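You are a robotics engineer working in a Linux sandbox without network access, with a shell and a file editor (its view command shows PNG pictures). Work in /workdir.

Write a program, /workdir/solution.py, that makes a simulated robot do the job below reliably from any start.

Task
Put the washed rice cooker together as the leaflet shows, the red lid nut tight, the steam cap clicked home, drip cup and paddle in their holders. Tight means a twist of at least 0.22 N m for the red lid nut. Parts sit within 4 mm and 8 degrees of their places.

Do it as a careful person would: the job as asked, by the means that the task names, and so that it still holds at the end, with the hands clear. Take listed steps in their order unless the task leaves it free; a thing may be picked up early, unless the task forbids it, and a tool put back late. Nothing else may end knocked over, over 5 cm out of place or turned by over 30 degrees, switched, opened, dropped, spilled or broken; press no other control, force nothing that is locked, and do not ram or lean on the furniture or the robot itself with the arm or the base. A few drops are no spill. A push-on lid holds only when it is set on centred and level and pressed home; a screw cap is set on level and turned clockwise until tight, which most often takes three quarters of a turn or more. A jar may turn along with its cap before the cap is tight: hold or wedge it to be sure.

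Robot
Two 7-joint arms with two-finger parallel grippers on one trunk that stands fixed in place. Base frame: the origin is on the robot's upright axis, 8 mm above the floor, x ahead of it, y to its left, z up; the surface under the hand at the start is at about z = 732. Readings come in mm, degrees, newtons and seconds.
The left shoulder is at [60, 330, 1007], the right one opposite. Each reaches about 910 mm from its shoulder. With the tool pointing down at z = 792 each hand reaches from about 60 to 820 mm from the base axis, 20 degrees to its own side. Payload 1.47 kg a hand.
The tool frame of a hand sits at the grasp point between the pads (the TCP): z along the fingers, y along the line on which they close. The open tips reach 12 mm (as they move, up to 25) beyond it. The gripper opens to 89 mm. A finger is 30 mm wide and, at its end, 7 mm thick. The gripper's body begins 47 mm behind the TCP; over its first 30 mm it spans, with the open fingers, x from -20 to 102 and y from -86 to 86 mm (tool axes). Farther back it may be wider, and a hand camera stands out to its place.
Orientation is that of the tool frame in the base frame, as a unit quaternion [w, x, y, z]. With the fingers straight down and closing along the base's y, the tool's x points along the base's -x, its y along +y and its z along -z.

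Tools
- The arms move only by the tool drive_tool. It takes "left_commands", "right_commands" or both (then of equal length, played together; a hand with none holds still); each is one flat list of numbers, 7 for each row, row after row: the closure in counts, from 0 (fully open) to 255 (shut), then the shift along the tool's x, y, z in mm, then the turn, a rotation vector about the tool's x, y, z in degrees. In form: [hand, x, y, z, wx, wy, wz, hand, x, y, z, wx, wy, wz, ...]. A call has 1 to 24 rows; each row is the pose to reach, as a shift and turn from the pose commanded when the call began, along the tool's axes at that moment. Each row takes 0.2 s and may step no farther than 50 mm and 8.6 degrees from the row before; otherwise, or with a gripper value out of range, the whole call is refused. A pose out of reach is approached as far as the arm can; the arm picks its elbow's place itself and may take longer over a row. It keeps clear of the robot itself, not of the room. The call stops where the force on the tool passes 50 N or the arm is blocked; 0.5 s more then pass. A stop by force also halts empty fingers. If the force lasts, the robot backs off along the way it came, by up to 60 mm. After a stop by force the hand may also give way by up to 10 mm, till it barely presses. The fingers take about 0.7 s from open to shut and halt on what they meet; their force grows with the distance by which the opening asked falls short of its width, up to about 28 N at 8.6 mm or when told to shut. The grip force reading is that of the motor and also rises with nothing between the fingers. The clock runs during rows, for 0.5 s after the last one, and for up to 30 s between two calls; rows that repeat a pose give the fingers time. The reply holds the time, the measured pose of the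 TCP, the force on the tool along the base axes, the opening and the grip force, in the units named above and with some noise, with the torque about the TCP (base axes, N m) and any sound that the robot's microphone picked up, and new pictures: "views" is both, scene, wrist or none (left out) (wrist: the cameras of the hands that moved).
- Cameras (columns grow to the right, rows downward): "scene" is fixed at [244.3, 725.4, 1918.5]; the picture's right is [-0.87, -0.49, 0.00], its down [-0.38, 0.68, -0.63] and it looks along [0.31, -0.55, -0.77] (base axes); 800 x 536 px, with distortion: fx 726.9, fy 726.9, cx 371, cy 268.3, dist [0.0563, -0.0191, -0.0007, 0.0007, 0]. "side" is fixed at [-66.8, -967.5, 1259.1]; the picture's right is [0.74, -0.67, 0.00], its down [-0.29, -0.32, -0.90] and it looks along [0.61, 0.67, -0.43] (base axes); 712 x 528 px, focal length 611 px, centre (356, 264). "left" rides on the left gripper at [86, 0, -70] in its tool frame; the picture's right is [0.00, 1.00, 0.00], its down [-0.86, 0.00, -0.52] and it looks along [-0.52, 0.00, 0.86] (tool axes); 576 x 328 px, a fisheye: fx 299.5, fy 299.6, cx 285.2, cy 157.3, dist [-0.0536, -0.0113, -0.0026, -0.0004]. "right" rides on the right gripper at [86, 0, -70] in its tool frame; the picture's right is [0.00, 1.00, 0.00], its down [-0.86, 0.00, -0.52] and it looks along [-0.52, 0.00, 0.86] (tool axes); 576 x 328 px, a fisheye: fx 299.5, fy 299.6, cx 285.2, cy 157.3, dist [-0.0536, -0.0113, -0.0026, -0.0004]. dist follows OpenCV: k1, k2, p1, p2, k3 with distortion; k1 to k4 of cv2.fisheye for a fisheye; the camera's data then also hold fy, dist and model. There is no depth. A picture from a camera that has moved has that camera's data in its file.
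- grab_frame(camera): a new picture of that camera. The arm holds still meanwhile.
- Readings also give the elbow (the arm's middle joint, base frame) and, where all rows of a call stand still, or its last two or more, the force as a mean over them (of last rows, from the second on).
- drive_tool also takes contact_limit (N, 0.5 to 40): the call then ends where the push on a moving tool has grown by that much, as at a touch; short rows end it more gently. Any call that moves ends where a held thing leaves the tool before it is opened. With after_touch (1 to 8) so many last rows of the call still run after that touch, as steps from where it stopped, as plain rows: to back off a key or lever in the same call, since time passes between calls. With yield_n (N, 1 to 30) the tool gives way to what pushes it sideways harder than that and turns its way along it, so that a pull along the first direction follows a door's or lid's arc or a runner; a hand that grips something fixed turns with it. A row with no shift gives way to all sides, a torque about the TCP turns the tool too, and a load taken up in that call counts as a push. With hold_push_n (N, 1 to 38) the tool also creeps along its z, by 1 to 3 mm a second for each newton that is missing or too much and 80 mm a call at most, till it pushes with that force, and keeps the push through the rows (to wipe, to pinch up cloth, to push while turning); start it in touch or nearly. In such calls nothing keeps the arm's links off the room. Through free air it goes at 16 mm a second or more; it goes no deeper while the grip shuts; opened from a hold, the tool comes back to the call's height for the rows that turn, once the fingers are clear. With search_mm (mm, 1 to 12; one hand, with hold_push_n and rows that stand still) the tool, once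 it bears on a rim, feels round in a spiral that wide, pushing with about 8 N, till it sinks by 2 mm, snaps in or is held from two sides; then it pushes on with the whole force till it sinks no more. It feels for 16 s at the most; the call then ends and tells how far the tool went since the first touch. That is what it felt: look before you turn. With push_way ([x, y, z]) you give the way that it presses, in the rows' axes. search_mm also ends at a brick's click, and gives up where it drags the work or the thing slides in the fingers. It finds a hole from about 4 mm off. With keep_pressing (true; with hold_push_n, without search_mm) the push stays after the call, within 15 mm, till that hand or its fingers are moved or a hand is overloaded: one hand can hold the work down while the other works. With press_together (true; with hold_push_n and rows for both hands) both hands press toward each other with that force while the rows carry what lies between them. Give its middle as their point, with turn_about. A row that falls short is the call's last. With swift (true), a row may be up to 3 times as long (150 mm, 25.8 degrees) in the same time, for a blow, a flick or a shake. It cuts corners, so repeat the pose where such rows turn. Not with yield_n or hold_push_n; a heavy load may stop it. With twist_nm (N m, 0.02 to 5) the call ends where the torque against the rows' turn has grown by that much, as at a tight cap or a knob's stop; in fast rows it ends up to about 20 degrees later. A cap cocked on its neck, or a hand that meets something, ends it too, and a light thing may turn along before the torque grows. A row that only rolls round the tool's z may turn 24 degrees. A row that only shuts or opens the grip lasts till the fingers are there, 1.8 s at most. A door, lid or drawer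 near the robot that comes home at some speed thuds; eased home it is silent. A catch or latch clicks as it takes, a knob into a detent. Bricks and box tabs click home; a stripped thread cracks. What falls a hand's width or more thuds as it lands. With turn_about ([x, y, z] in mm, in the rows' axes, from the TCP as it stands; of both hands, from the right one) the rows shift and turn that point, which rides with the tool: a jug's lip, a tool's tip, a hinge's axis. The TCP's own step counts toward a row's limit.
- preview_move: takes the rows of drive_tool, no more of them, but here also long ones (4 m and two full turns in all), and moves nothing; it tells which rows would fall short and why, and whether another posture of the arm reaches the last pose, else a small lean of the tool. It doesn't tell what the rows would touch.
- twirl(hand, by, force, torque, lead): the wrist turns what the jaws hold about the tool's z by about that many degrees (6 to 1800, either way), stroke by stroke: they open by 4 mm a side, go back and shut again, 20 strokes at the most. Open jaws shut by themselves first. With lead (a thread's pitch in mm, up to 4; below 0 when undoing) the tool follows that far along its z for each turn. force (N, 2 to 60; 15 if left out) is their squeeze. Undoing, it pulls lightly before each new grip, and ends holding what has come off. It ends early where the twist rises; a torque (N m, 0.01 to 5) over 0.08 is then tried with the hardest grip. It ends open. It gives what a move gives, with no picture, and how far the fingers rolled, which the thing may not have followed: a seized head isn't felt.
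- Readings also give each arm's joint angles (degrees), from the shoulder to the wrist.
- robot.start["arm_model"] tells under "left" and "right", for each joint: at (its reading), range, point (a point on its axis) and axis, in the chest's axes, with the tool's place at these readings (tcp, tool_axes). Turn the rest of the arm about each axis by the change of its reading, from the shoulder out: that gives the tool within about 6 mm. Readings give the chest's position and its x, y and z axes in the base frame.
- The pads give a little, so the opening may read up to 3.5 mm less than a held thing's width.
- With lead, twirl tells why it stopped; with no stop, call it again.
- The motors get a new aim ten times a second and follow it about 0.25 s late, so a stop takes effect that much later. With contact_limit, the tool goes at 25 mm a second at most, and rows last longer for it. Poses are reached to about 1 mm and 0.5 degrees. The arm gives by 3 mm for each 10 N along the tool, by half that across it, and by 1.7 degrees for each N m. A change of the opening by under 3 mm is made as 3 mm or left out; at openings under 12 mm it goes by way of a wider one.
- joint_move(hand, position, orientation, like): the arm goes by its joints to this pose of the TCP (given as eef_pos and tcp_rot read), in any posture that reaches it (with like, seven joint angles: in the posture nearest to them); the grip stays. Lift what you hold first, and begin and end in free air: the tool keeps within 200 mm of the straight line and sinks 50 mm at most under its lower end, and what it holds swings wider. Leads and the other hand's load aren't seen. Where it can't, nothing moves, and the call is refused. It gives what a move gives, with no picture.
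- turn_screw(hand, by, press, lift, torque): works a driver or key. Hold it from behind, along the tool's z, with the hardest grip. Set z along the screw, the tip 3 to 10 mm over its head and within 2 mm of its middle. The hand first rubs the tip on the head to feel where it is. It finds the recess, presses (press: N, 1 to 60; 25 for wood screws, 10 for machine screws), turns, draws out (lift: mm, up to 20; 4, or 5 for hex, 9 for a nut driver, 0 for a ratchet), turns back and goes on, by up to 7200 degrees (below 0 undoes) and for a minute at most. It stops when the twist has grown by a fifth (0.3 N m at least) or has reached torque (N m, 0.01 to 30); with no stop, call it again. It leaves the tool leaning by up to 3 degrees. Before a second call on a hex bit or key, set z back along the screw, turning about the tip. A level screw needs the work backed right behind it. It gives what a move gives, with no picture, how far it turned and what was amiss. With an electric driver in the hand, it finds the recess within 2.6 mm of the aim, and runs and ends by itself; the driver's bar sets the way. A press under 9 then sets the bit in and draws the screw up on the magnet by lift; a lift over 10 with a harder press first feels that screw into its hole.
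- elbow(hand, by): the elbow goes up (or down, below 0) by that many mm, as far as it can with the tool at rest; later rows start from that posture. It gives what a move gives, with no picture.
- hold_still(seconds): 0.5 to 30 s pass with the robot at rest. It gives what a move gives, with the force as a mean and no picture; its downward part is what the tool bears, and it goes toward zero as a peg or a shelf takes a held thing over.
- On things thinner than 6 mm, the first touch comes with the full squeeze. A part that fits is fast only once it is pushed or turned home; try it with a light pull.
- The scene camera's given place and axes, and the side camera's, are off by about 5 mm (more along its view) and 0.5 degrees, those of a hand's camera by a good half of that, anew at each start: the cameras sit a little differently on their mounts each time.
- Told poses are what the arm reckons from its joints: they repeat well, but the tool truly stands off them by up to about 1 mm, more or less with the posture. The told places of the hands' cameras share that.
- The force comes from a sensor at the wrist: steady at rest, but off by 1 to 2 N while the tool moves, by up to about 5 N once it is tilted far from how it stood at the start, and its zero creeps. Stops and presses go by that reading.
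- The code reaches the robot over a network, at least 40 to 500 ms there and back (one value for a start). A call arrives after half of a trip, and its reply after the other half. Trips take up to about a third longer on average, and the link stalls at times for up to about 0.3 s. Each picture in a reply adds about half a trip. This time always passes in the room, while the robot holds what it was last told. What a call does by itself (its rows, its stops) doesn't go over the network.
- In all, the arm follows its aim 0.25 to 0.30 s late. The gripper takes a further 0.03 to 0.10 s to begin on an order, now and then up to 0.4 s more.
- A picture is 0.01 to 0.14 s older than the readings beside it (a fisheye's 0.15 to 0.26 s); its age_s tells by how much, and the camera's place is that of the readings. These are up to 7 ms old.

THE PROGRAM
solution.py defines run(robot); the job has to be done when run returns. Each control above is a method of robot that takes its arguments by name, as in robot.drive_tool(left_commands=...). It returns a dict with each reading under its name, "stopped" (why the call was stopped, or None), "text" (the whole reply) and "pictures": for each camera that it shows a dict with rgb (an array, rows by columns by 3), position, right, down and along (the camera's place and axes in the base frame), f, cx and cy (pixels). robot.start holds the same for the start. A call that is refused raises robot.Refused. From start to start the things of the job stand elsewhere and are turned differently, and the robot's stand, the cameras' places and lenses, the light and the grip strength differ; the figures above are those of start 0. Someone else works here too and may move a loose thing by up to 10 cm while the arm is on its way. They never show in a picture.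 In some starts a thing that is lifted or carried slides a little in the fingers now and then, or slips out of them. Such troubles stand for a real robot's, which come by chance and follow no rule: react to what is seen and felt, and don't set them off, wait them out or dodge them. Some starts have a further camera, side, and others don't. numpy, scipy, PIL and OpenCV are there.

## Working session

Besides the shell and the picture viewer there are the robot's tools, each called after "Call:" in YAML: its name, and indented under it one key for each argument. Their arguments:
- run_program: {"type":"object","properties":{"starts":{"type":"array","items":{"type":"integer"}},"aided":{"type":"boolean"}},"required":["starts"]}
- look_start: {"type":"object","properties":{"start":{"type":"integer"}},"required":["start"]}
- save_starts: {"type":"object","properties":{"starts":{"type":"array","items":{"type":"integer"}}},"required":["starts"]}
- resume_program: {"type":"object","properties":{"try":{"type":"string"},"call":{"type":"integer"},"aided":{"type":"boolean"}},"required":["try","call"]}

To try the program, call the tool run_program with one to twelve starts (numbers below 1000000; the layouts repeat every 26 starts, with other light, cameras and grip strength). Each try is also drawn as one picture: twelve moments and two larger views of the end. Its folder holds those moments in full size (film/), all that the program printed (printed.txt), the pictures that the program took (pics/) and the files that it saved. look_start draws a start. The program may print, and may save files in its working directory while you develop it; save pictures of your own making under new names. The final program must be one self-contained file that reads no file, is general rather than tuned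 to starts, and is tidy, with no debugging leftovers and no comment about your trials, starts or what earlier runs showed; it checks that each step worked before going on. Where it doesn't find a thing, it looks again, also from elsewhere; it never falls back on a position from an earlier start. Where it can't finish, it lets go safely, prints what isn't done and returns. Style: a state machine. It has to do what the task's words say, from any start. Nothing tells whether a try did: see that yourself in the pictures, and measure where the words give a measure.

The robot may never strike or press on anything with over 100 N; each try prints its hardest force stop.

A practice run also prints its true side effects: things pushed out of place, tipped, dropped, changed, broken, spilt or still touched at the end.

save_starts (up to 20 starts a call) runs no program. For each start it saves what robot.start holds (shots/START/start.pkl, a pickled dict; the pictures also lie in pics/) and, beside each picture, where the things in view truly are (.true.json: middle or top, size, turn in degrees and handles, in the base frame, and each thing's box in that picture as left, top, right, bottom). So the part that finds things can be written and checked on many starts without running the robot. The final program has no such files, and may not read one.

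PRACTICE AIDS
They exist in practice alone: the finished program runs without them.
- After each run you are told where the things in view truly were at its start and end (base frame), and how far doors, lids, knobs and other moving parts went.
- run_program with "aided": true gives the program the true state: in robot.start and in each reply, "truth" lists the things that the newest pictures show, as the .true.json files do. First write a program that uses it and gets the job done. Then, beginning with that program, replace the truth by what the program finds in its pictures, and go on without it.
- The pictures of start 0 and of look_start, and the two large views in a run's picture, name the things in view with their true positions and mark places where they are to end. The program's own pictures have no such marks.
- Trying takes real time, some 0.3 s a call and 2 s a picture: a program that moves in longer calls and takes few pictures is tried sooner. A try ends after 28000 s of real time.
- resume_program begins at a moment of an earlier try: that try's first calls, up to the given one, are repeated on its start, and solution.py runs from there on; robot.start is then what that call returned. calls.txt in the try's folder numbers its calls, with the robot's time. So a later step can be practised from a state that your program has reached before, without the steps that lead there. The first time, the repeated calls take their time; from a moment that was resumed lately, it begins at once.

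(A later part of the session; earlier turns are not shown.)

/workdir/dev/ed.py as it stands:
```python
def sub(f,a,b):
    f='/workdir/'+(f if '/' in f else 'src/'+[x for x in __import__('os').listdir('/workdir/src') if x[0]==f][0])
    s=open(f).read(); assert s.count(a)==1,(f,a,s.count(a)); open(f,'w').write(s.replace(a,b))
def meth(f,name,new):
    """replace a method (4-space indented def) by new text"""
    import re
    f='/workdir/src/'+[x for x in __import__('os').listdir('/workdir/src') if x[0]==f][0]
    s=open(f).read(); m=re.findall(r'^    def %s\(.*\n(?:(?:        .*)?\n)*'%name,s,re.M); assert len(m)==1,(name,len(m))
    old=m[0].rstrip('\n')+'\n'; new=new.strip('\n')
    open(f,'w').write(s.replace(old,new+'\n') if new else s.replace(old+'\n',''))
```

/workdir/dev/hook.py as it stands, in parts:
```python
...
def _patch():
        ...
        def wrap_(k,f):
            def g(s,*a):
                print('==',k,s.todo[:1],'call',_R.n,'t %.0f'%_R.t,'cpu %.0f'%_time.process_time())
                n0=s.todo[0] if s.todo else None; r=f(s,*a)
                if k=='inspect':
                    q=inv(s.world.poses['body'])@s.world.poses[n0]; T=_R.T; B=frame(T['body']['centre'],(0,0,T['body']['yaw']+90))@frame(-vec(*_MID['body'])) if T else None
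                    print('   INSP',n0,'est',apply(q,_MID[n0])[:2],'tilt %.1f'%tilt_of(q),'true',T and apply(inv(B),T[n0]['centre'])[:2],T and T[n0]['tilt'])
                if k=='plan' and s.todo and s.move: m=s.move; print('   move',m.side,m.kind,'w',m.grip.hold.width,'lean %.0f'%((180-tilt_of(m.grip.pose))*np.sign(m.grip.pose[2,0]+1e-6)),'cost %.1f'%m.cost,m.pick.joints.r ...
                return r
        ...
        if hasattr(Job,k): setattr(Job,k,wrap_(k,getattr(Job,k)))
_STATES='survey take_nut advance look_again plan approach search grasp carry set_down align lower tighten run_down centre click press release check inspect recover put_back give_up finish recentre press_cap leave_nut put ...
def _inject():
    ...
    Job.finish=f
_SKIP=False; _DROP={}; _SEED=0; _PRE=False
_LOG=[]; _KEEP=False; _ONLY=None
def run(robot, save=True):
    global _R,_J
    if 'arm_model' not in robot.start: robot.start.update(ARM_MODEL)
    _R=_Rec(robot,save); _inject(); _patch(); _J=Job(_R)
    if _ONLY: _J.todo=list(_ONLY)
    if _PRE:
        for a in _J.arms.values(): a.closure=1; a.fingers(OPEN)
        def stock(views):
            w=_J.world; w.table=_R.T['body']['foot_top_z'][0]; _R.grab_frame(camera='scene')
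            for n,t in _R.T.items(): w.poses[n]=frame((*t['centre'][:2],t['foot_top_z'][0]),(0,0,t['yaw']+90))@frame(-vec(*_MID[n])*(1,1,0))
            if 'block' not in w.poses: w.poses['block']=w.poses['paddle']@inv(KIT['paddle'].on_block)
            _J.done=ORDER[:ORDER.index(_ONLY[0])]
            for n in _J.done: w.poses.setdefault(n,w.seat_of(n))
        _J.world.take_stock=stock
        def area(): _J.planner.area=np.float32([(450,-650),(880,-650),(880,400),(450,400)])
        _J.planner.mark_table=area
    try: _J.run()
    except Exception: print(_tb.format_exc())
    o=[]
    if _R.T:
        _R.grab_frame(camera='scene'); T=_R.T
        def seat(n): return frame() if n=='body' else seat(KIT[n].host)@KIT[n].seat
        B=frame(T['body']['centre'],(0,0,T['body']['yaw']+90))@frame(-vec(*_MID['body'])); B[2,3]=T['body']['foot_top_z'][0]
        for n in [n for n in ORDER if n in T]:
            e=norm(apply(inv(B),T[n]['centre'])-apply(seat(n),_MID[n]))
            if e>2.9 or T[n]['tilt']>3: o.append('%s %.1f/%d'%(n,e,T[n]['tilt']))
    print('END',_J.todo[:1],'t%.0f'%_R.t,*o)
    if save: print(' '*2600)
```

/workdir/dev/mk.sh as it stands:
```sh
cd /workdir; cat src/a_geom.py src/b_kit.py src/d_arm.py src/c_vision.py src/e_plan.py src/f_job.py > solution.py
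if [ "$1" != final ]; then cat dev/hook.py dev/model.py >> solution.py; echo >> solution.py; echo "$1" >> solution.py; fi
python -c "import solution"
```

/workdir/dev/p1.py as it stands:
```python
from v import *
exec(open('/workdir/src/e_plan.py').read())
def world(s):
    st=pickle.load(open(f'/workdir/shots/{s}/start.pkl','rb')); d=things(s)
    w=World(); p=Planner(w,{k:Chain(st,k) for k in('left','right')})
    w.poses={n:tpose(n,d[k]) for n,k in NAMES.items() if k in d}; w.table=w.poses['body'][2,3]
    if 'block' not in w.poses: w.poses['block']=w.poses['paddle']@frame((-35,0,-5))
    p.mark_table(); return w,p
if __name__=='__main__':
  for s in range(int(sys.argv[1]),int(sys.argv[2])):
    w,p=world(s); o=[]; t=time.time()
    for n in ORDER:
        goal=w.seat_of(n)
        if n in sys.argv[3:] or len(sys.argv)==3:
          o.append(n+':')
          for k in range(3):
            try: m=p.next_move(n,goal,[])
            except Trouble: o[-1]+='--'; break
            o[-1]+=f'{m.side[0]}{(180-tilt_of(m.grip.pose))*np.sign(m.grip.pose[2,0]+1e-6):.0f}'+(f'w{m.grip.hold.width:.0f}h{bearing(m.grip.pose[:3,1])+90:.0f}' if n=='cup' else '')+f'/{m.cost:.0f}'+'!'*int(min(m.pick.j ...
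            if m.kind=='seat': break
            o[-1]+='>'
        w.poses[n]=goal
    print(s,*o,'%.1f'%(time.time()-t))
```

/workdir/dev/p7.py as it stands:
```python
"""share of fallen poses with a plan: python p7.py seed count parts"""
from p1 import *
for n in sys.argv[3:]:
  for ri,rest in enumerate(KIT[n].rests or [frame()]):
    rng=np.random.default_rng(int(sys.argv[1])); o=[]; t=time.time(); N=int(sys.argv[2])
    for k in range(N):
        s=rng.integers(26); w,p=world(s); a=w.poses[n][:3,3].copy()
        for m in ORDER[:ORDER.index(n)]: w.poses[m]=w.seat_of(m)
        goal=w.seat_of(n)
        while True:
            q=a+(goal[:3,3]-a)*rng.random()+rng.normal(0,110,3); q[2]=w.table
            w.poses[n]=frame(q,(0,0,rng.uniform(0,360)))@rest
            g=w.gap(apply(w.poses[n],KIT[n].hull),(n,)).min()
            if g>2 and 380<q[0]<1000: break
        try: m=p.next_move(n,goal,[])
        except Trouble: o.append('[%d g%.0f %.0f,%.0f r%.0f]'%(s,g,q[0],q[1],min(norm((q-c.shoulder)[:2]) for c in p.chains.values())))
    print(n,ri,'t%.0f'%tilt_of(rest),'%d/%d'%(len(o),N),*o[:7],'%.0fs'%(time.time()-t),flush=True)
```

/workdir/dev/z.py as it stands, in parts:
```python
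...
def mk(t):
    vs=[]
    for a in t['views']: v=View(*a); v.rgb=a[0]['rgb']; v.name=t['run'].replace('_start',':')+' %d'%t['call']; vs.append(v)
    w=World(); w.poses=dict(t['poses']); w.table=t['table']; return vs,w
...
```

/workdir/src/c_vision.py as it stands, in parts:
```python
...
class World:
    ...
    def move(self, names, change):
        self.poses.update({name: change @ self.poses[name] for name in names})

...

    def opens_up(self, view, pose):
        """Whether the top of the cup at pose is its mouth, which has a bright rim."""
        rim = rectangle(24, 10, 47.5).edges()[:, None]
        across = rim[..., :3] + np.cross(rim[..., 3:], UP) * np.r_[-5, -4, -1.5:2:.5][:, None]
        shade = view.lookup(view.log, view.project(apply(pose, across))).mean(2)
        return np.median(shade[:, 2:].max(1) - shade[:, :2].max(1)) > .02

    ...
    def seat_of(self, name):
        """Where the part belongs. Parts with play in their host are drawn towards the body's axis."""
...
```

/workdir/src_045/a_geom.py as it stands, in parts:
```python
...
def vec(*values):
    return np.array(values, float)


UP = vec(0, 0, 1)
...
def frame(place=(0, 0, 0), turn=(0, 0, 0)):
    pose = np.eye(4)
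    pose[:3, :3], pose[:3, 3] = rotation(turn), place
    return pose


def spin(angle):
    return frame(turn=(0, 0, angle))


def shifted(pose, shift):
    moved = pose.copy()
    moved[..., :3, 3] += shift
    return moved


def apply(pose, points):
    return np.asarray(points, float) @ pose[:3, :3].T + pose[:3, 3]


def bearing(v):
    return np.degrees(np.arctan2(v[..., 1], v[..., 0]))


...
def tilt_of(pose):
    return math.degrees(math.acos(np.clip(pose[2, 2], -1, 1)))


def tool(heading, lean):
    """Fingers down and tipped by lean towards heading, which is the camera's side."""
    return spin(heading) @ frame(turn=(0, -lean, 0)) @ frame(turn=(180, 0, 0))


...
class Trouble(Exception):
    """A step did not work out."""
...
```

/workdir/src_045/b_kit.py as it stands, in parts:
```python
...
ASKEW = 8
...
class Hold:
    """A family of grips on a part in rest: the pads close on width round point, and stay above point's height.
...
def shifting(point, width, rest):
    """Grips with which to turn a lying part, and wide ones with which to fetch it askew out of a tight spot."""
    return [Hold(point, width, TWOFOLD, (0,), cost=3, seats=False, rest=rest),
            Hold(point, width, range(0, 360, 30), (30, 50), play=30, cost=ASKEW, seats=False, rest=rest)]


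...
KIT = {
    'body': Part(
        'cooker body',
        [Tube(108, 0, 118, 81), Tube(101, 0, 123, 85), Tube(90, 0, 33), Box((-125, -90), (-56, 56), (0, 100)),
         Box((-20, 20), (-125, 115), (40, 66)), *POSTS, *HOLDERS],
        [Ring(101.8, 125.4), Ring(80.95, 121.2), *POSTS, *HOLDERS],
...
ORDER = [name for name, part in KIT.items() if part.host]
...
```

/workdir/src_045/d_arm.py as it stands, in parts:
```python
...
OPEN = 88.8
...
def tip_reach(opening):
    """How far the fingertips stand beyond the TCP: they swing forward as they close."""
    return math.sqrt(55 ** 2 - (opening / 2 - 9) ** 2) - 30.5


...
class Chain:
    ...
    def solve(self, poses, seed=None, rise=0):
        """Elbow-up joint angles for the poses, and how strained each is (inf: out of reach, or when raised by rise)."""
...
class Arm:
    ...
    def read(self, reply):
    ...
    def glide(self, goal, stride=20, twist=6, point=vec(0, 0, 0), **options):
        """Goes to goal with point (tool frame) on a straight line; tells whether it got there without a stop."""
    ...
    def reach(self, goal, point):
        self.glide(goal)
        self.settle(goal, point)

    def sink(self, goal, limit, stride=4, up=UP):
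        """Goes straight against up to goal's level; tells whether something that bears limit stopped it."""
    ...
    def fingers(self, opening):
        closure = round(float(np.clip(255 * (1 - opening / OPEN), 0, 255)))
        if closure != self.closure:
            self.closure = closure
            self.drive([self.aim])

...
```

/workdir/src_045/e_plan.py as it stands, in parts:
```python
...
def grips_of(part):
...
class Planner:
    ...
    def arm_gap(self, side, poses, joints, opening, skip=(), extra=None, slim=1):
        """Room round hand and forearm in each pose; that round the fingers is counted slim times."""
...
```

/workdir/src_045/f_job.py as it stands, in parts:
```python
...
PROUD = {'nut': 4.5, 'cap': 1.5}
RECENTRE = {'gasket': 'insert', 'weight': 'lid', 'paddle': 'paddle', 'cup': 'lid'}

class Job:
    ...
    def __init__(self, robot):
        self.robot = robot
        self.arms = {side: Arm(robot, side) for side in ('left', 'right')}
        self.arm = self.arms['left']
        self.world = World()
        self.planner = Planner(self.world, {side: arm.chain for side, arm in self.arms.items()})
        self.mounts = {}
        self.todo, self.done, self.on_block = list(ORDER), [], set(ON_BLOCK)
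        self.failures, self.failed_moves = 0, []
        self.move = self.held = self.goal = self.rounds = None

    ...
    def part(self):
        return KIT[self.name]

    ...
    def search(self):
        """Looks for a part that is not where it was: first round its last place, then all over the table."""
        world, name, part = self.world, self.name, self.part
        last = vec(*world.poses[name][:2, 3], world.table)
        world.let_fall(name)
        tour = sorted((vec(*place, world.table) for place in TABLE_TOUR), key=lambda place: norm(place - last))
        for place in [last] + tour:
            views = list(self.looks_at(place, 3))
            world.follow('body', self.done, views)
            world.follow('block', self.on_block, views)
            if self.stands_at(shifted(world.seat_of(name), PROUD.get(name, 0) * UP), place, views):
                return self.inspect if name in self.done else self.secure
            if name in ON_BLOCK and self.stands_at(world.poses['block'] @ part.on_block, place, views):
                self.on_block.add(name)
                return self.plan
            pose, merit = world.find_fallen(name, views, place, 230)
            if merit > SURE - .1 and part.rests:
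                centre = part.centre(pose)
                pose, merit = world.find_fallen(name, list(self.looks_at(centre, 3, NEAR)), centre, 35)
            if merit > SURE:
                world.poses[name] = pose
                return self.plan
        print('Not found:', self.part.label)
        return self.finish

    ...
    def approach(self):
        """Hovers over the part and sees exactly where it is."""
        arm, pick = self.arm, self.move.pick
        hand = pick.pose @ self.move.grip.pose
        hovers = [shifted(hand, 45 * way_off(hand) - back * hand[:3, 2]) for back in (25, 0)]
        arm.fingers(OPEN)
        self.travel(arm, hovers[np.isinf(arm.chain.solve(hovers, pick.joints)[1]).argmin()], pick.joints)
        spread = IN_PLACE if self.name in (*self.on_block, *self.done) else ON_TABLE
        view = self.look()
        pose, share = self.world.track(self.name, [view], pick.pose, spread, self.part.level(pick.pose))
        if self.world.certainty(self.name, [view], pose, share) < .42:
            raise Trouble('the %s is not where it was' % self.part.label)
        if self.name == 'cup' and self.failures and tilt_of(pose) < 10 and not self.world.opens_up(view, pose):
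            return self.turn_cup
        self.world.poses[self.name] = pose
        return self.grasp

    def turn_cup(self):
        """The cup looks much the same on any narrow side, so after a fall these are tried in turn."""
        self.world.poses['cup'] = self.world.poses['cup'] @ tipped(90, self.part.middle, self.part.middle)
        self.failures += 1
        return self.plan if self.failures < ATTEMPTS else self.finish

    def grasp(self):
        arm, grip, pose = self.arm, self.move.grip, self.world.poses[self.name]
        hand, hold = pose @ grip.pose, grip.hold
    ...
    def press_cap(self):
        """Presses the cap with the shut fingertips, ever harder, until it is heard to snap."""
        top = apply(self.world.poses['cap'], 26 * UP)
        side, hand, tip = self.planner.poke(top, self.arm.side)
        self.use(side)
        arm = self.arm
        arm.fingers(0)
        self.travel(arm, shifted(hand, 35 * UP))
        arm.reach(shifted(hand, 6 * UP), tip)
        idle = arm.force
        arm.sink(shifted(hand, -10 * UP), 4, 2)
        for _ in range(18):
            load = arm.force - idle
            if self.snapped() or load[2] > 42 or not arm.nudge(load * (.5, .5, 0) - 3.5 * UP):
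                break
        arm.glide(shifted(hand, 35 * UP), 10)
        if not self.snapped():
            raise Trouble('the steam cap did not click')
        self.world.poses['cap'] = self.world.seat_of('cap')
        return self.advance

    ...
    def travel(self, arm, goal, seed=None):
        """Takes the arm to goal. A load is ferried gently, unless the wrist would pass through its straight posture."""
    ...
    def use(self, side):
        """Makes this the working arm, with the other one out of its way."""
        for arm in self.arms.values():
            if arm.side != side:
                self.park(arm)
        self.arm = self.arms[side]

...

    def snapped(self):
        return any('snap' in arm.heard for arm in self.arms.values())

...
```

View /workdir/runs/045_start96/film.png

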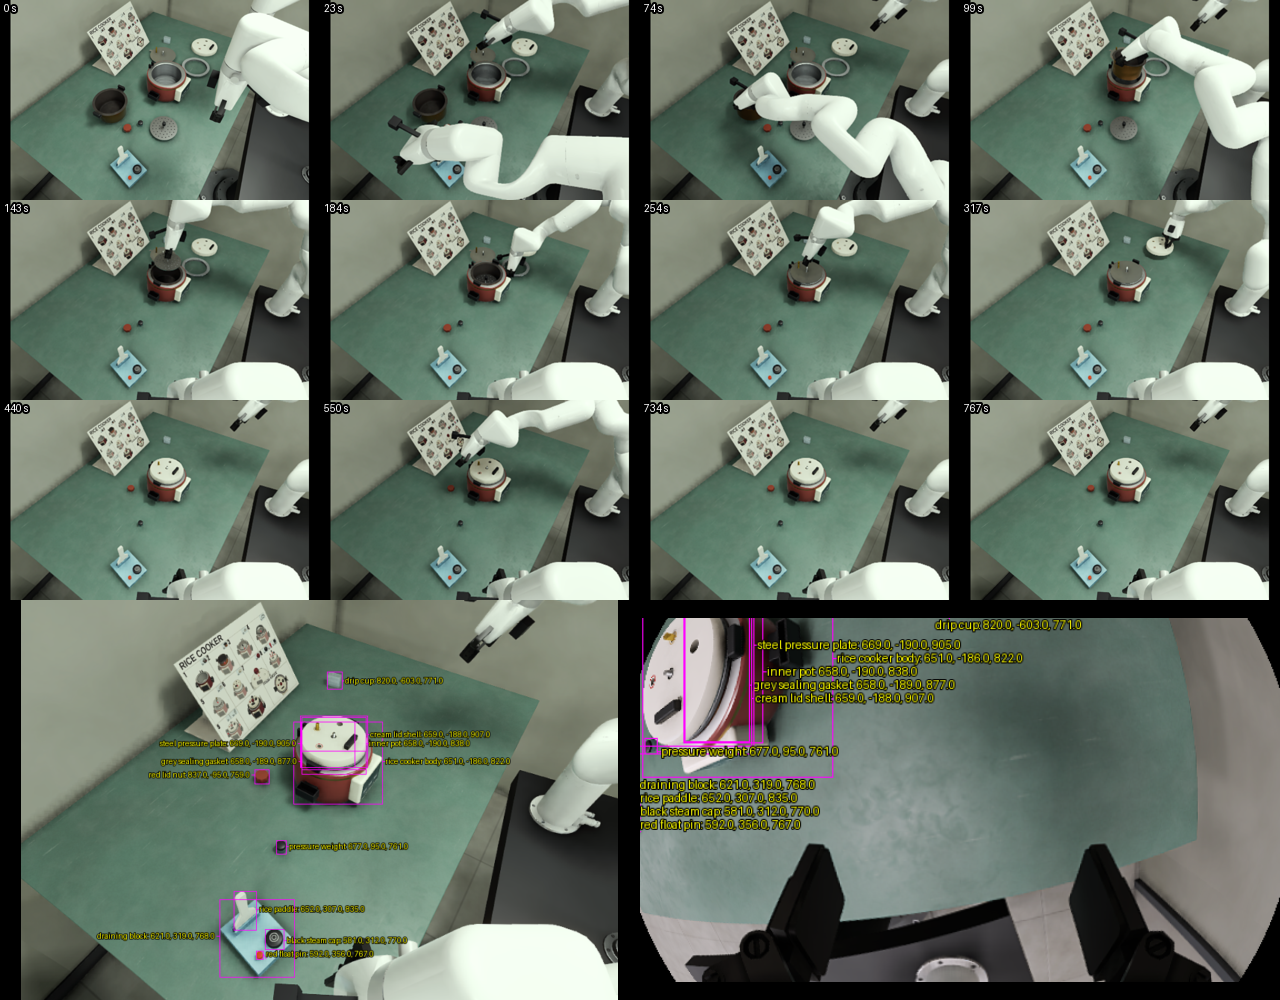

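```bash
cd /workdir/dev; cat ed.py; cat > e_.py <<'E'
sub('b','''range(0, 360, 30), (30, 50), play=30''','''range(0, 360, 30), (30, 50, 65), play=30''')
sub('b','''    """Grips for a round part that lies on its side or stands on its head."""
    return [*shifting((0, 0, 4), width, side),
''','''    """Grips for a round part that lies on its side, stands far off or stands on its head."""
    return [*shifting((0, 0, 4), width, side), Hold((0, 0, 4), width, (0,), (55, 62, 68), cost=2, seats=False),
''')
E
python ed.py; cd ..; bash dev/mk.sh; cd dev; (timeout 560 python -u p7.py 1 30 nut paddle > /tmp/a.txt &  timeout 560 python -u p7.py 1 30 weight  > /tmp/b.txt; wait); cat /tmp/a.txt /tmp/b.txt; grep -n "^== search" ../runs/045_start96/printed.txt ../runs/045_start89/printed.txt | head -20
```

```text
def sub(f,a,b):
    f='/workdir/'+(f if '/' in f else 'src/'+[x for x in __import__('os').listdir('/workdir/src') if x[0]==f][0])
    s=open(f).read(); assert s.count(a)==1,(f,a,s.count(a)); open(f,'w').write(s.replace(a,b))
def meth(f,name,new):
    """replace a method (4-space indented def) by new text"""
    import re
    f='/workdir/src/'+[x for x in __import__('os').listdir('/workdir/src') if x[0]==f][0]
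    s=open(f).read(); m=re.findall(r'^    def %s\(.*\n(?:(?:        .*)?\n)*'%name,s,re.M); assert len(m)==1,(name,len(m))
    old=m[0].rstrip('\n')+'\n'; new=new.strip('\n')
    open(f,'w').write(s.replace(old,new+'\n') if new else s.replace(old+'\n',''))
nut 0 t0 2/30 [18 g128 853,-23 r850] [8 g5 707,-317 r647] 23s
nut 1 t90 2/30 [20 g4 591,-39 r605] [24 g10 800,0 r810] 118s
nut 2 t180 2/30 [1 g4 705,-240 r651] [8 g4 707,-317 r647] 150s
paddle 0 t88 2/30 [14 g73 908,-200 r858] [19 g149 939,162 r895] 51s
weight 0 t0 6/30 [12 g29 754,-299 r695] [13 g24 760,-70 r747] [17 g9 779,1 r790] [8 g97 870,-75 r850] [24 g18 787,9 r794] [11 g51 790,-93 r768] 24s
weight 1 t90 5/30 [12 g27 754,-299 r695] [13 g21 760,-70 r747] [17 g7 779,1 r790] [8 g92 870,-75 r850] [24 g17 787,9 r794] 125s
weight 2 t180 2/30 [17 g8 779,1 r790] [8 g97 870,-75 r850] 158s
../runs/045_start96/printed.txt:202:== search ['lid'] call 156 t 277 cpu 24
../runs/045_start96/printed.txt:270:== search ['nut'] call 212 t 377 cpu 27
../runs/045_start96/printed.txt:288:== search ['nut'] call 236 t 428 cpu 37
../runs/045_start96/printed.txt:304:== search ['nut'] call 259 t 485 cpu 49
../runs/045_start96/printed.txt:320:== search ['nut'] call 282 t 542 cpu 61
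../runs/045_start96/printed.txt:336:== search ['nut'] call 305 t 597 cpu 73
../runs/045_start96/printed.txt:352:== search ['nut'] call 328 t 654 cpu 85
../runs/045_start96/printed.txt:368:== search ['nut'] call 351 t 708 cpu 98
../runs/045_start89/printed.txt:82:== search ['insert'] call 70 t 123 cpu 18
../runs/045_start89/printed.txt:585:== search ['cup'] call 464 t 743 cpu 37
../runs/045_start89/printed.txt:640:== search ['cup'] call 587 t 1031 cpu 134
../runs/045_start89/printed.txt:677:== search ['cup'] call 663 t 1223 cpu 193
```

```bash
cd /workdir/dev; cat > p8.py <<'E'
from p1 import *
def why(s,n,xy,rest=frame()):
    w,p=world(s)
    for m in ORDER[:ORDER.index(n)]: w.poses[m]=w.seat_of(m)
    pose=frame((*xy,w.table))@rest; w.poses[n]=pose; part=KIT[n]; print('body',w.poses['body'][:3,3].round())
    for side,chain in p.chains.items():
      for g in grips_of(part):
        if abs(tilt_of(g.hold.rest)-tilt_of(rest))>5: continue
        H=pose@np.array([spin(t) for t in part.turns])@g.pose
        J,c=chain.solve(H,rise=50); ok=np.isfinite(c)
        if ok.any(): print(side,'lean %.0f'%(180-tilt_of(g.pose)),ok.sum(),p.arm_gap(side,H[ok],J[ok],g.opening,extra={n:pose},slim=3).round())
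why(18,'nut',(837,-95)); why(8,'weight',(870,-75)); why(13,'weight',(760,-70))
E
timeout 300 python -u p8.py; timeout 250 python -u ft2.py 045_96:212:nut
```

```text
body [ 659. -190.  747.]
right lean 25 3 [ -1. -17. -22.]
right lean 40 6 [-35. -48. -45. -38. -30. -14.]
body [ 682. -185.  739.]
right lean 45 4 [-43. -63. -49. -57.]
body [ 663. -178.  740.]
left lean 30 5 [-33. -13. -27. -24. -21.]
left lean 45 7 [-43. -56.  -3. -16. -18. -28. -24.]
right lean 15 8 [-22. -29. -32. -32. -32. -32. -25. -28.]
right lean 30 10 [-33. -40. -40. -43. -42. -40. -37. -27. -24. -21.]
right lean 45 10 [-43. -56. -59. -59. -59. -59. -47. -18. -28. -24.]
045_96:212:nut m1.06 ('e2', 't0/0', 'hov0') 4s no grip found for the red lid nut
```

```bash
cd /workdir/dev; cat > ap.sh <<'E'
cd /workdir/dev; python -c "from ed import *; exec(open('e_.py').read())" && cd .. && bash dev/mk.sh
E
bash ap.sh; grep -n "55, 62, 68" ../src/b_kit.py; timeout 300 python -u p8.py; timeout 250 python -u ft2.py 045_96:212:nut
```

```text
100:    return [*shifting((0, 0, 4), width, side), Hold((0, 0, 4), width, (0,), (55, 62, 68), cost=2, seats=False),
101:            Hold((width / 2 - 19, 0, 3), width, (0,), (55, 62, 68), cost=2, seats=False, rest=over)]
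body [ 659. -190.  747.]
right lean 25 3 [ -1. -17. -22.]
right lean 40 6 [-35. -48. -45. -38. -30. -14.]
right lean 55 7 [-47. -60. -60. -60. -46.  -6. -30.]
right lean 62 7 [-59. -60. -60. -59. -48.  -8. -41.]
right lean 68 7 [-60. -58. -48. -52. -62.  -9. -36.]
body [ 682. -185.  739.]
right lean 45 4 [-43. -63. -49. -57.]
right lean 55 5 [-47. -59. -59. -59. -38.]
right lean 62 5 [-43. -61. -61. -61. -37.]
right lean 68 5 [-48. -56. -48. -60. -30.]
body [ 663. -178.  740.]
left lean 30 5 [-33. -13. -27. -24. -21.]
left lean 45 7 [-43. -56.  -3. -16. -18. -28. -24.]
left lean 55 7 [-42. -48.  -3. -17. -22. -27. -25.]
left lean 62 7 [-41. -54.  -0. -19. -21. -29. -36.]
left lean 68 7 [-41. -57.   3. -18. -21. -28. -46.]
right lean 15 8 [-22. -29. -32. -32. -32. -32. -25. -28.]
right lean 30 10 [-33. -40. -40. -43. -42. -40. -37. -27. -24. -21.]
right lean 45 10 [-43. -56. -59. -59. -59. -59. -47. -18. -28. -24.]
right lean 55 10 [-42. -48. -59. -59. -59. -50. -53. -22. -27. -25.]
right lean 62 10 [-41. -54. -49. -49. -49. -44. -53. -21. -29. -36.]
right lean 68 9 [-41. -57. -55. -44. -50. -53. -21. -28. -46.]
045_96:212:nut m1.06 ('e2', 't0/0', 'hov0') 4s no grip found for the red lid nut
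```

```bash
cd /workdir/dev; cat > e_.py <<'E'
sub('b','''    """Grips for a round part that lies on its side, stands far off or stands on its head."""
    return [*shifting((0, 0, 4), width, side), Hold((0, 0, 4), width, (0,), (55, 62, 68), cost=2, seats=False),
''','''    """Grips for a round part that lies on its side, stands in a tight spot or stands on its head."""
    return [*shifting((0, 0, 4), width, side),
            Hold((0, 0, 9), width, (0, 5, -5), range(8, 70, 6), cost=ASKEW, seats=False),
''')
E
bash ap.sh; timeout 250 python -u ft2.py 045_96:212:nut;  (timeout 500 python -u p7.py 1 30 nut  > /tmp/a.txt &  timeout 500 python -u p7.py 1 30 weight  > /tmp/b.txt; wait); cat /tmp/a.txt /tmp/b.txt
```

```text
045_96:212:nut m1.06 ('e2', 't0/0', 'hov0') 4s right relay 12.2
nut 0 t0 0/30 58s
nut 1 t90 2/30 [20 g4 591,-39 r605] [24 g10 800,0 r810] 141s
nut 2 t180 2/30 [1 g4 705,-240 r651] [8 g4 707,-317 r647] 163s
weight 0 t0 3/30 [17 g9 779,1 r790] [8 g97 870,-75 r850] [24 g18 787,9 r794] 53s
weight 1 t90 5/30 [12 g27 754,-299 r695] [13 g21 760,-70 r747] [17 g7 779,1 r790] [8 g92 870,-75 r850] [24 g17 787,9 r794] 142s
weight 2 t180 2/30 [17 g8 779,1 r790] [8 g97 870,-75 r850] 166s
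```

```bash
cd /workdir/dev; cat > e_.py <<'E'
sub('b','''(30, 50, 65), play=30''','''(15, 25, 38, 52, 65), 30''')
meth('c','opens_up','')
meth('e','poke','''
    def poke(self, name, place, preferred, opening, tips):
        """The best (side, pose, tip) to come down on a place of a part; tips has a point of the tool for each lean."""
        options = []
        for (side, chain), (lean, tip) in itertools.product(self.chains.items(), tips.items()):
            hands = np.array([tool(bearing(place - chain.shoulder) + aside, lean) for aside in range(-90, 91, 30)])
            hands[:, :3, 3] = place - hands[:, :3, :3] @ tip
            joints, strain = chain.solve(hands, rise=40)
            gap = self.arm_gap(side, hands, joints, opening, (name,), slim=3)
            cost = strain + np.where(gap > 6, 10 / np.maximum(gap, 6), np.inf) + lean / 100 + 2 * (side != preferred)
            options += [(cost[i], side, hands[i], tip) for i in np.flatnonzero(np.isfinite(cost))]
        if not options:
            raise Trouble('no way found to touch the %s' % KIT[name].label)
        return min(options, key=lambda option: option[0])[1:]
''')
sub('f','''RECENTRE = {''','''PRESS_TIPS = {lean: vec(-15 * (lean > 0), 0, tip_reach(0)) for lean in (0, 20, 35, 50)}
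PROBE_TIPS = {lean: vec(-10, OPEN / 2 + 3.5, tip_reach(OPEN) - 5) for lean in (32, 45, 60)}
RECENTRE = {''')
sub('f','''        self.failures, self.failed_moves = 0, []
        self.move = self.held''','''        self.failures, self.failed_moves, self.doubt_cup = 0, [], False
        self.move = self.held''')
sub('f','''                world.poses[name] = pose
                return self.plan
        print('Not found:', self.part.label)''','''                world.poses[name], self.doubt_cup = pose, name == 'cup'
                return self.plan
        print('Not found:', self.part.label)''')
sub('f','''        if self.name == 'cup' and self.failures and tilt_of(pose) < 10 and not self.world.opens_up(view, pose):
            return self.turn_cup
        self.world.poses[self.name] = pose
        return self.grasp
''','''        self.world.poses[self.name] = pose
        return self.probe_cup if self.doubt_cup and self.move.kind == 'seat' else self.grasp

    def probe_cup(self):
        """The cup looks much the same on any narrow side, so after a fall a finger's corner feels for its mouth."""
        hand = self.point_at(47.5, OPEN, PROBE_TIPS, 13)
        self.arm.sink(hand, 3, 1.5)
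        self.doubt_cup = (self.arm.pose - hand)[2, 3] > 3.5
        self.arm.glide(shifted(hand, 35 * UP), 10)
        return self.turn_cup if self.doubt_cup else self.plan
''')
sub('f','''        """The cup looks much the same on any narrow side, so after a fall these are tried in turn."""
''','''        """Takes the cup's next narrow side for its mouth."""
''')
sub('f','''        top = apply(self.world.poses['cap'], 26 * UP)
        side, hand, tip = self.planner.poke(top, self.arm.side)
        self.use(side)
        arm = self.arm
        arm.fingers(0)
        self.travel(arm, shifted(hand, 35 * UP))
        arm.reach(shifted(hand, 6 * UP), tip)
        idle = arm.force
''','''        hand = self.point_at(26, 0, PRESS_TIPS, 6)
        arm, idle = self.arm, self.arm.force
''')
sub('f','''    def snapped(self):''','''    def point_at(self, height, opening, tips, above):
        """Brings one of the tips to that much above a height on the part's axis; gives the hand's pose down there."""
        place = apply(self.world.poses[self.name], height * UP)
        side, hand, tip = self.planner.poke(self.name, place, self.arm.side, opening, tips)
        self.use(side)
        self.arm.fingers(opening)
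        self.travel(self.arm, shifted(hand, 35 * UP))
        self.arm.reach(shifted(hand, above * UP), tip)
        return hand

    def snapped(self):''')
sub('dev/hook.py',"turn_cup poise","turn_cup probe_cup poise")
E
bash ap.sh; cd ..; bash dev/mk.sh "_PRE=True; _SEED=1; _ONLY=ORDER[10:]; _DROP=dict(cup='tumble')"; grep -n "^def shifting" -A4 src/b_kit.py
```

```text
92:def shifting(point, width, rest):
93-    """Grips with which to turn a lying part, and wide ones with which to fetch it askew out of a tight spot."""
94-    return [Hold(point, width, TWOFOLD, (0,), cost=3, seats=False, rest=rest),
95-            Hold(point, width, range(0, 360, 30), (15, 25, 38, 52, 65), 30, cost=ASKEW, seats=False, rest=rest)]
96-
```

```bash
cd /workdir/dev; cat > e_.py <<'E'
sub('f',"if self.doubt_cup and self.move.kind == 'seat' else","if self.doubt_cup and self.move.kind == 'seat' and tilt_of(pose) < 10 else")
E
bash ap.sh; cd ..; bash dev/mk.sh "_PRE=True; _SEED=1; _ONLY=ORDER[10:]; _DROP=dict(cup='tumble')"
```

```text
(no output)
```

Call:
resume_program:
  try: "045_start93"
  call: 534
  aided: true

```text
start 93: the program ran to its end; ended at 1040 s after 116 calls; force stops 0; side effects: none; picture: runs/046_start93/film.png
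truly, at the start (base frame, mm): rice cooker body middle [641.0, 22.0, 808.0], turned -82.0 degrees; inner pot middle [924.0, 248.0, 789.0], turned -76.0 degrees; steaming insert middle [661.0, 261.0, 764.0], turned -83.0 degrees; grey sealing gasket middle [651.0, -248.0, 740.0], turned -68.0 degrees; steel pressure plate middle [887.0, -204.0, 760.0], turned -77.0 degrees; cream lid shell middle [707.0, -471.0, 753.0], turned -84.0 degrees; pressure weight middle [593.0, 389.0, 746.0], turned -93.0 degrees; red float pin middle [554.0, 494.0, 753.0], turned -61.0 degrees; drip cup middle [934.0, -373.0, 757.0], turned -59.0 degrees; rice paddle middle [631.0, 507.0, 821.0], turned -61.0 degrees; red lid nut middle [535.0, 310.0, 745.0], turned -98.0 degrees; black steam cap middle [580.0, 457.0, 756.0], turned -61.0 degrees; draining block middle [601.0, 492.0, 754.0], turned -61.0 degrees
truly, at the end (base frame, mm): rice cooker body middle [641.0, 22.0, 808.0], turned -82.0 degrees; inner pot middle [652.0, 21.0, 824.0], turned -83.0 degrees; steaming insert middle [651.0, 22.0, 803.0], turned -103.0 degrees; grey sealing gasket middle [651.0, 21.0, 863.0], turned -45.0 degrees; steel pressure plate middle [660.0, 21.0, 891.0], turned -82.0 degrees; cream lid shell middle [650.0, 21.0, 893.0], turned -82.0 degrees; pressure weight middle [703.0, 27.0, 914.0], turned -85.0 degrees; red float pin middle [654.0, 74.0, 892.0], turned -154.0 degrees; drip cup middle [632.0, 148.0, 807.0], turned 98.0 degrees; rice paddle middle [668.0, -111.0, 846.0], turned 8.0 degrees; red lid nut middle [651.0, 20.0, 909.0], turned -84.0 degrees; black steam cap middle [669.0, -29.0, 898.0], turned -89.0 degrees; draining block middle [601.0, 491.0, 754.0], turned -61.0 degrees
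```

```bash
cd /workdir; grep -v '^ *\.[0-9]' runs/046_start93/printed.txt | tr -s ' ' | cut -c1-170 | grep -v "find \(gasket\|lid\|pot\)" | head -60; grep -A9 "== probe_cup" runs/046_start93/printed.txt | tr -s ' ' | cut -c1-170
```

```text
== survey ['cup'] call 2 t 837 cpu 1
== look_again ['cup'] call 27 t 864 cpu 2
== plan ['cup'] call 27 t 864 cpu 2
 move right relay w 22 lean 45 cost 14.9 [ -4. 77. 1. 44. 9. 14. -13.] [ 62. 51. -2. 80. -63. 42. 107.]
== approach ['cup'] call 28 t 869 cpu 5
 track approach cup 0.83 d [-0.6 1.1 0.5] [0. 0. 0.4] err [-0.6 1.1 0.5] yaw 0.4 tilt 0.0/0 | prior err [0. 0. 0.] yaw 0.0 tilt 0.0/0
== grasp ['cup'] call 31 t 872 cpu 5
== carry ['cup'] call 37 t 882 cpu 5
Trouble: the right arm was stopped on its way: stopped in row 10 (right hand): the held thing left the tool; the commanded pose is now the measured one
== recover ['cup'] call 38 t 885 cpu 6
== search ['cup'] call 40 t 888 cpu 6
== plan ['cup'] call 59 t 923 cpu 18
 move right relay w 22 lean 35 cost 4.0 [ -6. 69. 1. 52. 15. 26. -24.] [ 45. 48. 2. 85. 49. 30. -83.]
== approach ['cup'] call 59 t 923 cpu 21
 track approach cup 0.92 d [-0.1 -0.2 0.2] [-0. 0. -0.1] err [-0.8 0.7 0.8] yaw 0.1 tilt 0.0/0 | prior err [-0.7 0.9 0.6] yaw 0.2 tilt 0.0/0
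== grasp ['cup'] call 62 t 934 cpu 21
== carry ['cup'] call 68 t 944 cpu 21
== set_down ['cup'] call 72 t 966 cpu 21
== plan ['cup'] call 77 t 974 cpu 21
 move left seat w 50 lean 0 cost 1.2 [ 11. 17. -0. 127. 0. 36. 11.] [ 17. 32. -0. 94. 0. 54. 115.]
== approach ['cup'] call 79 t 979 cpu 23
 track approach cup 0.70 d [0.9 1.2 0.3] [-0. -0. -0.6] err [0.1 0.1 0.3] yaw -0.6 tilt 0.0/0 | prior err [-0.8 -1.1 0. ] yaw -0.0 tilt 0.0/0
== probe_cup ['cup'] call 82 t 983 cpu 23
== plan ['cup'] call 86 t 992 cpu 24
 move left seat w 50 lean 0 cost 1.2 [ 11. 17. -0. 127. 0. 36. 10.] [ 17. 32. -0. 94. 0. 54. 115.]
== approach ['cup'] call 86 t 992 cpu 25
 track approach cup 0.70 d [-0.1 -0. 0.2] [ 0. -0. 0.] err [0. 0.1 0.5] yaw -0.5 tilt 0.0/0 | prior err [0.1 0.1 0.3] yaw -0.6 tilt 0.0/0
== grasp ['cup'] call 89 t 999 cpu 26
== carry ['cup'] call 95 t 1009 cpu 26
== align ['cup'] call 98 t 1018 cpu 26
 track see_held cup 0.79 d [-0. 0.1 0.1] [ 0.2 -0.1 -0.1] err [-0.2 0.7 0.3] yaw -0.1 tilt 0.1/0 | prior err [-0.3 0.7 0.3] yaw -0.2 tilt 0.2/0
 hunt cup 0.83 err [-0.2 0.6 0.2] yaw -0.1 tilt 0.2/0
 track sight body 0.75 d [ 0. 0.9 -0.1] [-0. -0. -0.1] err [-0.1 0.9 -0.6] yaw -0.1 tilt 0.0/0 | prior err [ 0. 0. -0.5] yaw 0.0 tilt 0.0/0
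== lower ['cup'] call 100 t 1019 cpu 26
== release ['cup'] call 105 t 1026 cpu 26
== check ['cup'] call 107 t 1029 cpu 26
 track sight body 0.76 d [ 0.1 -0. -0.2] [-0. -0. 0.] err [-0. 1. -0.7] yaw -0.1 tilt 0.0/0 | prior err [-0.1 0.9 -0.6] yaw -0.1 tilt 0.0/0
 track sight cup 0.98 d [-0.1 0.4 -0.2] [-0. 0. -0.2] err [-0.1 0.8 -0.3] yaw -0.3 tilt 0.0/0 | prior err [ 0.1 0.4 -0.1] yaw -0.1 tilt 0.0/0
== advance ['cup'] call 109 t 1030 cpu 26
The drip cup is in place.
== inspect ['lid'] call 109 t 1030 cpu 26
 track sight body 0.89 d [ 1.1 -0.9 -0.3] [-0. -0. 0.1] err [ 1.2 0.2 -1. ] yaw -0.0 tilt 0.0/0 | prior err [-0. 1. -0.7] yaw -0.1 tilt 0.0/0
 track sight lid 0.92 d [-0.3 -0. -0.2] [-0. -0. 0.1] err [ 0.9 0.1 -0.7] yaw 0.0 tilt 0.0/0 | prior err [ 1.2 0.2 -0.5] yaw -0.0 tilt 0.0/0
 INSP lid est [0. 0.2] tilt 0.0 true [0.3 0.3] 0
== plan [] call 114 t 1037 cpu 26
== finish [] call 114 t 1037 cpu 26
END [] t1040 paddle 3.0/1
 
== probe_cup ['cup'] call 82 t 983 cpu 23
 .83 l J [ -1 25 1 111 38 58 -125] [567.1 227. 826.6] F [ 0.3 0.1 -0.1] T-0.02 w 88.9 
 .84 l [ 0. -11.7 0. 18.7 -0. 0. -0. ] [566.8 227.2 804.8] F [ 0. 0.3 -0.1] T0.00 w 88.9 
 .85 l [ 0. -6.9 0. 11.1 -0. 0. -0. ] {'contact_limit': 3} [566.9 227.1 791.5] F [0.1 0. 0.1] T-0.01 w 88.9 
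 .86 l [ 0. 18.6 0. -29.8 0. -0. -0. ] [566.8 227.8 826.9] F [ 0.2 -0.3 0.1] T-0.02 w 88.9 
== plan ['cup'] call 86 t 992 cpu 24
 move left seat w 50 lean 0 cost 1.2 [ 11. 17. -0. 127. 0. 36. 10.] [ 17. 32. -0. 94. 0. 54. 115.]
== approach ['cup'] call 86 t 992 cpu 25
 .87 l J [ 14 9 -4 125 1 46 10] [526.2 240.7 862.8] F [0.4 0.1 0. ] T0.00 w 88.9 
 track approach cup 0.70 d [-0.1 -0. 0.2] [ 0. -0. 0.] err [0. 0.1 0.5] yaw -0.5 tilt 0.0/0 | prior err [0.1 0.1 0.3] yaw -0.6 tilt 0.0/0
```

```bash
cd /workdir/dev; cat > e_.py <<'E'
sub('dev/hook.py',"    if _ONLY: _J.todo=list(_ONLY)\n","    if _ONLY: _J.todo=list(_ONLY)\n    _J.doubt_cup=_DOUBT\n")
sub('dev/hook.py',"_SKIP=False;","_DOUBT=False; _SKIP=False;")
E
bash ap.sh; cd ..; bash dev/mk.sh "_PRE=True; _ONLY=ORDER[10:]; _DOUBT=True"
```

```text
(no output)
```

Call:
resume_program:
  try: "045_start93"
  call: 620
  aided: true

```text
start 93: the program ran to its end; ended at 1955 s after 401 calls; force stops 0; side effects: none; picture: runs/047_start93/film.png
truly, at the start (base frame, mm): rice cooker body middle [641.0, 22.0, 808.0], turned -82.0 degrees; inner pot middle [924.0, 248.0, 789.0], turned -76.0 degrees; steaming insert middle [661.0, 261.0, 764.0], turned -83.0 degrees; grey sealing gasket middle [651.0, -248.0, 740.0], turned -68.0 degrees; steel pressure plate middle [887.0, -204.0, 760.0], turned -77.0 degrees; cream lid shell middle [707.0, -471.0, 753.0], turned -84.0 degrees; pressure weight middle [593.0, 389.0, 746.0], turned -93.0 degrees; red float pin middle [554.0, 494.0, 753.0], turned -61.0 degrees; drip cup middle [934.0, -373.0, 757.0], turned -59.0 degrees; rice paddle middle [631.0, 507.0, 821.0], turned -61.0 degrees; red lid nut middle [535.0, 310.0, 745.0],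 turned -98.0 degrees; black steam cap middle [580.0, 457.0, 756.0], turned -61.0 degrees; draining block middle [601.0, 492.0, 754.0], turned -61.0 degrees
truly, at the end (base frame, mm): rice cooker body middle [665.0, -36.0, 808.0], turned -88.0 degrees; inner pot middle [675.0, -38.0, 824.0], turned -87.0 degrees; steaming insert middle [674.0, -42.0, 803.0], turned -106.0 degrees; grey sealing gasket middle [675.0, -38.0, 863.0], turned -48.0 degrees; steel pressure plate middle [641.0, -11.0, 899.0], turned -67.0 degrees; cream lid shell middle [632.0, -15.0, 901.0], turned -67.0 degrees; pressure weight middle [680.0, 5.0, 923.0], turned -63.0 degrees; red float pin middle [613.0, 245.0, 740.0], turned -137.0 degrees; drip cup middle [600.0, -201.0, 757.0], turned 0.0 degrees; rice paddle middle [679.0, -174.0, 845.0], turned 2.0 degrees; red lid nut middle [633.0, -15.0, 917.0], turned -69.0 degrees; black steam cap middle [664.0, -58.0, 904.0], turned -74.0 degrees; draining block middle [601.0, 491.0, 754.0], turned -61.0 degrees
```

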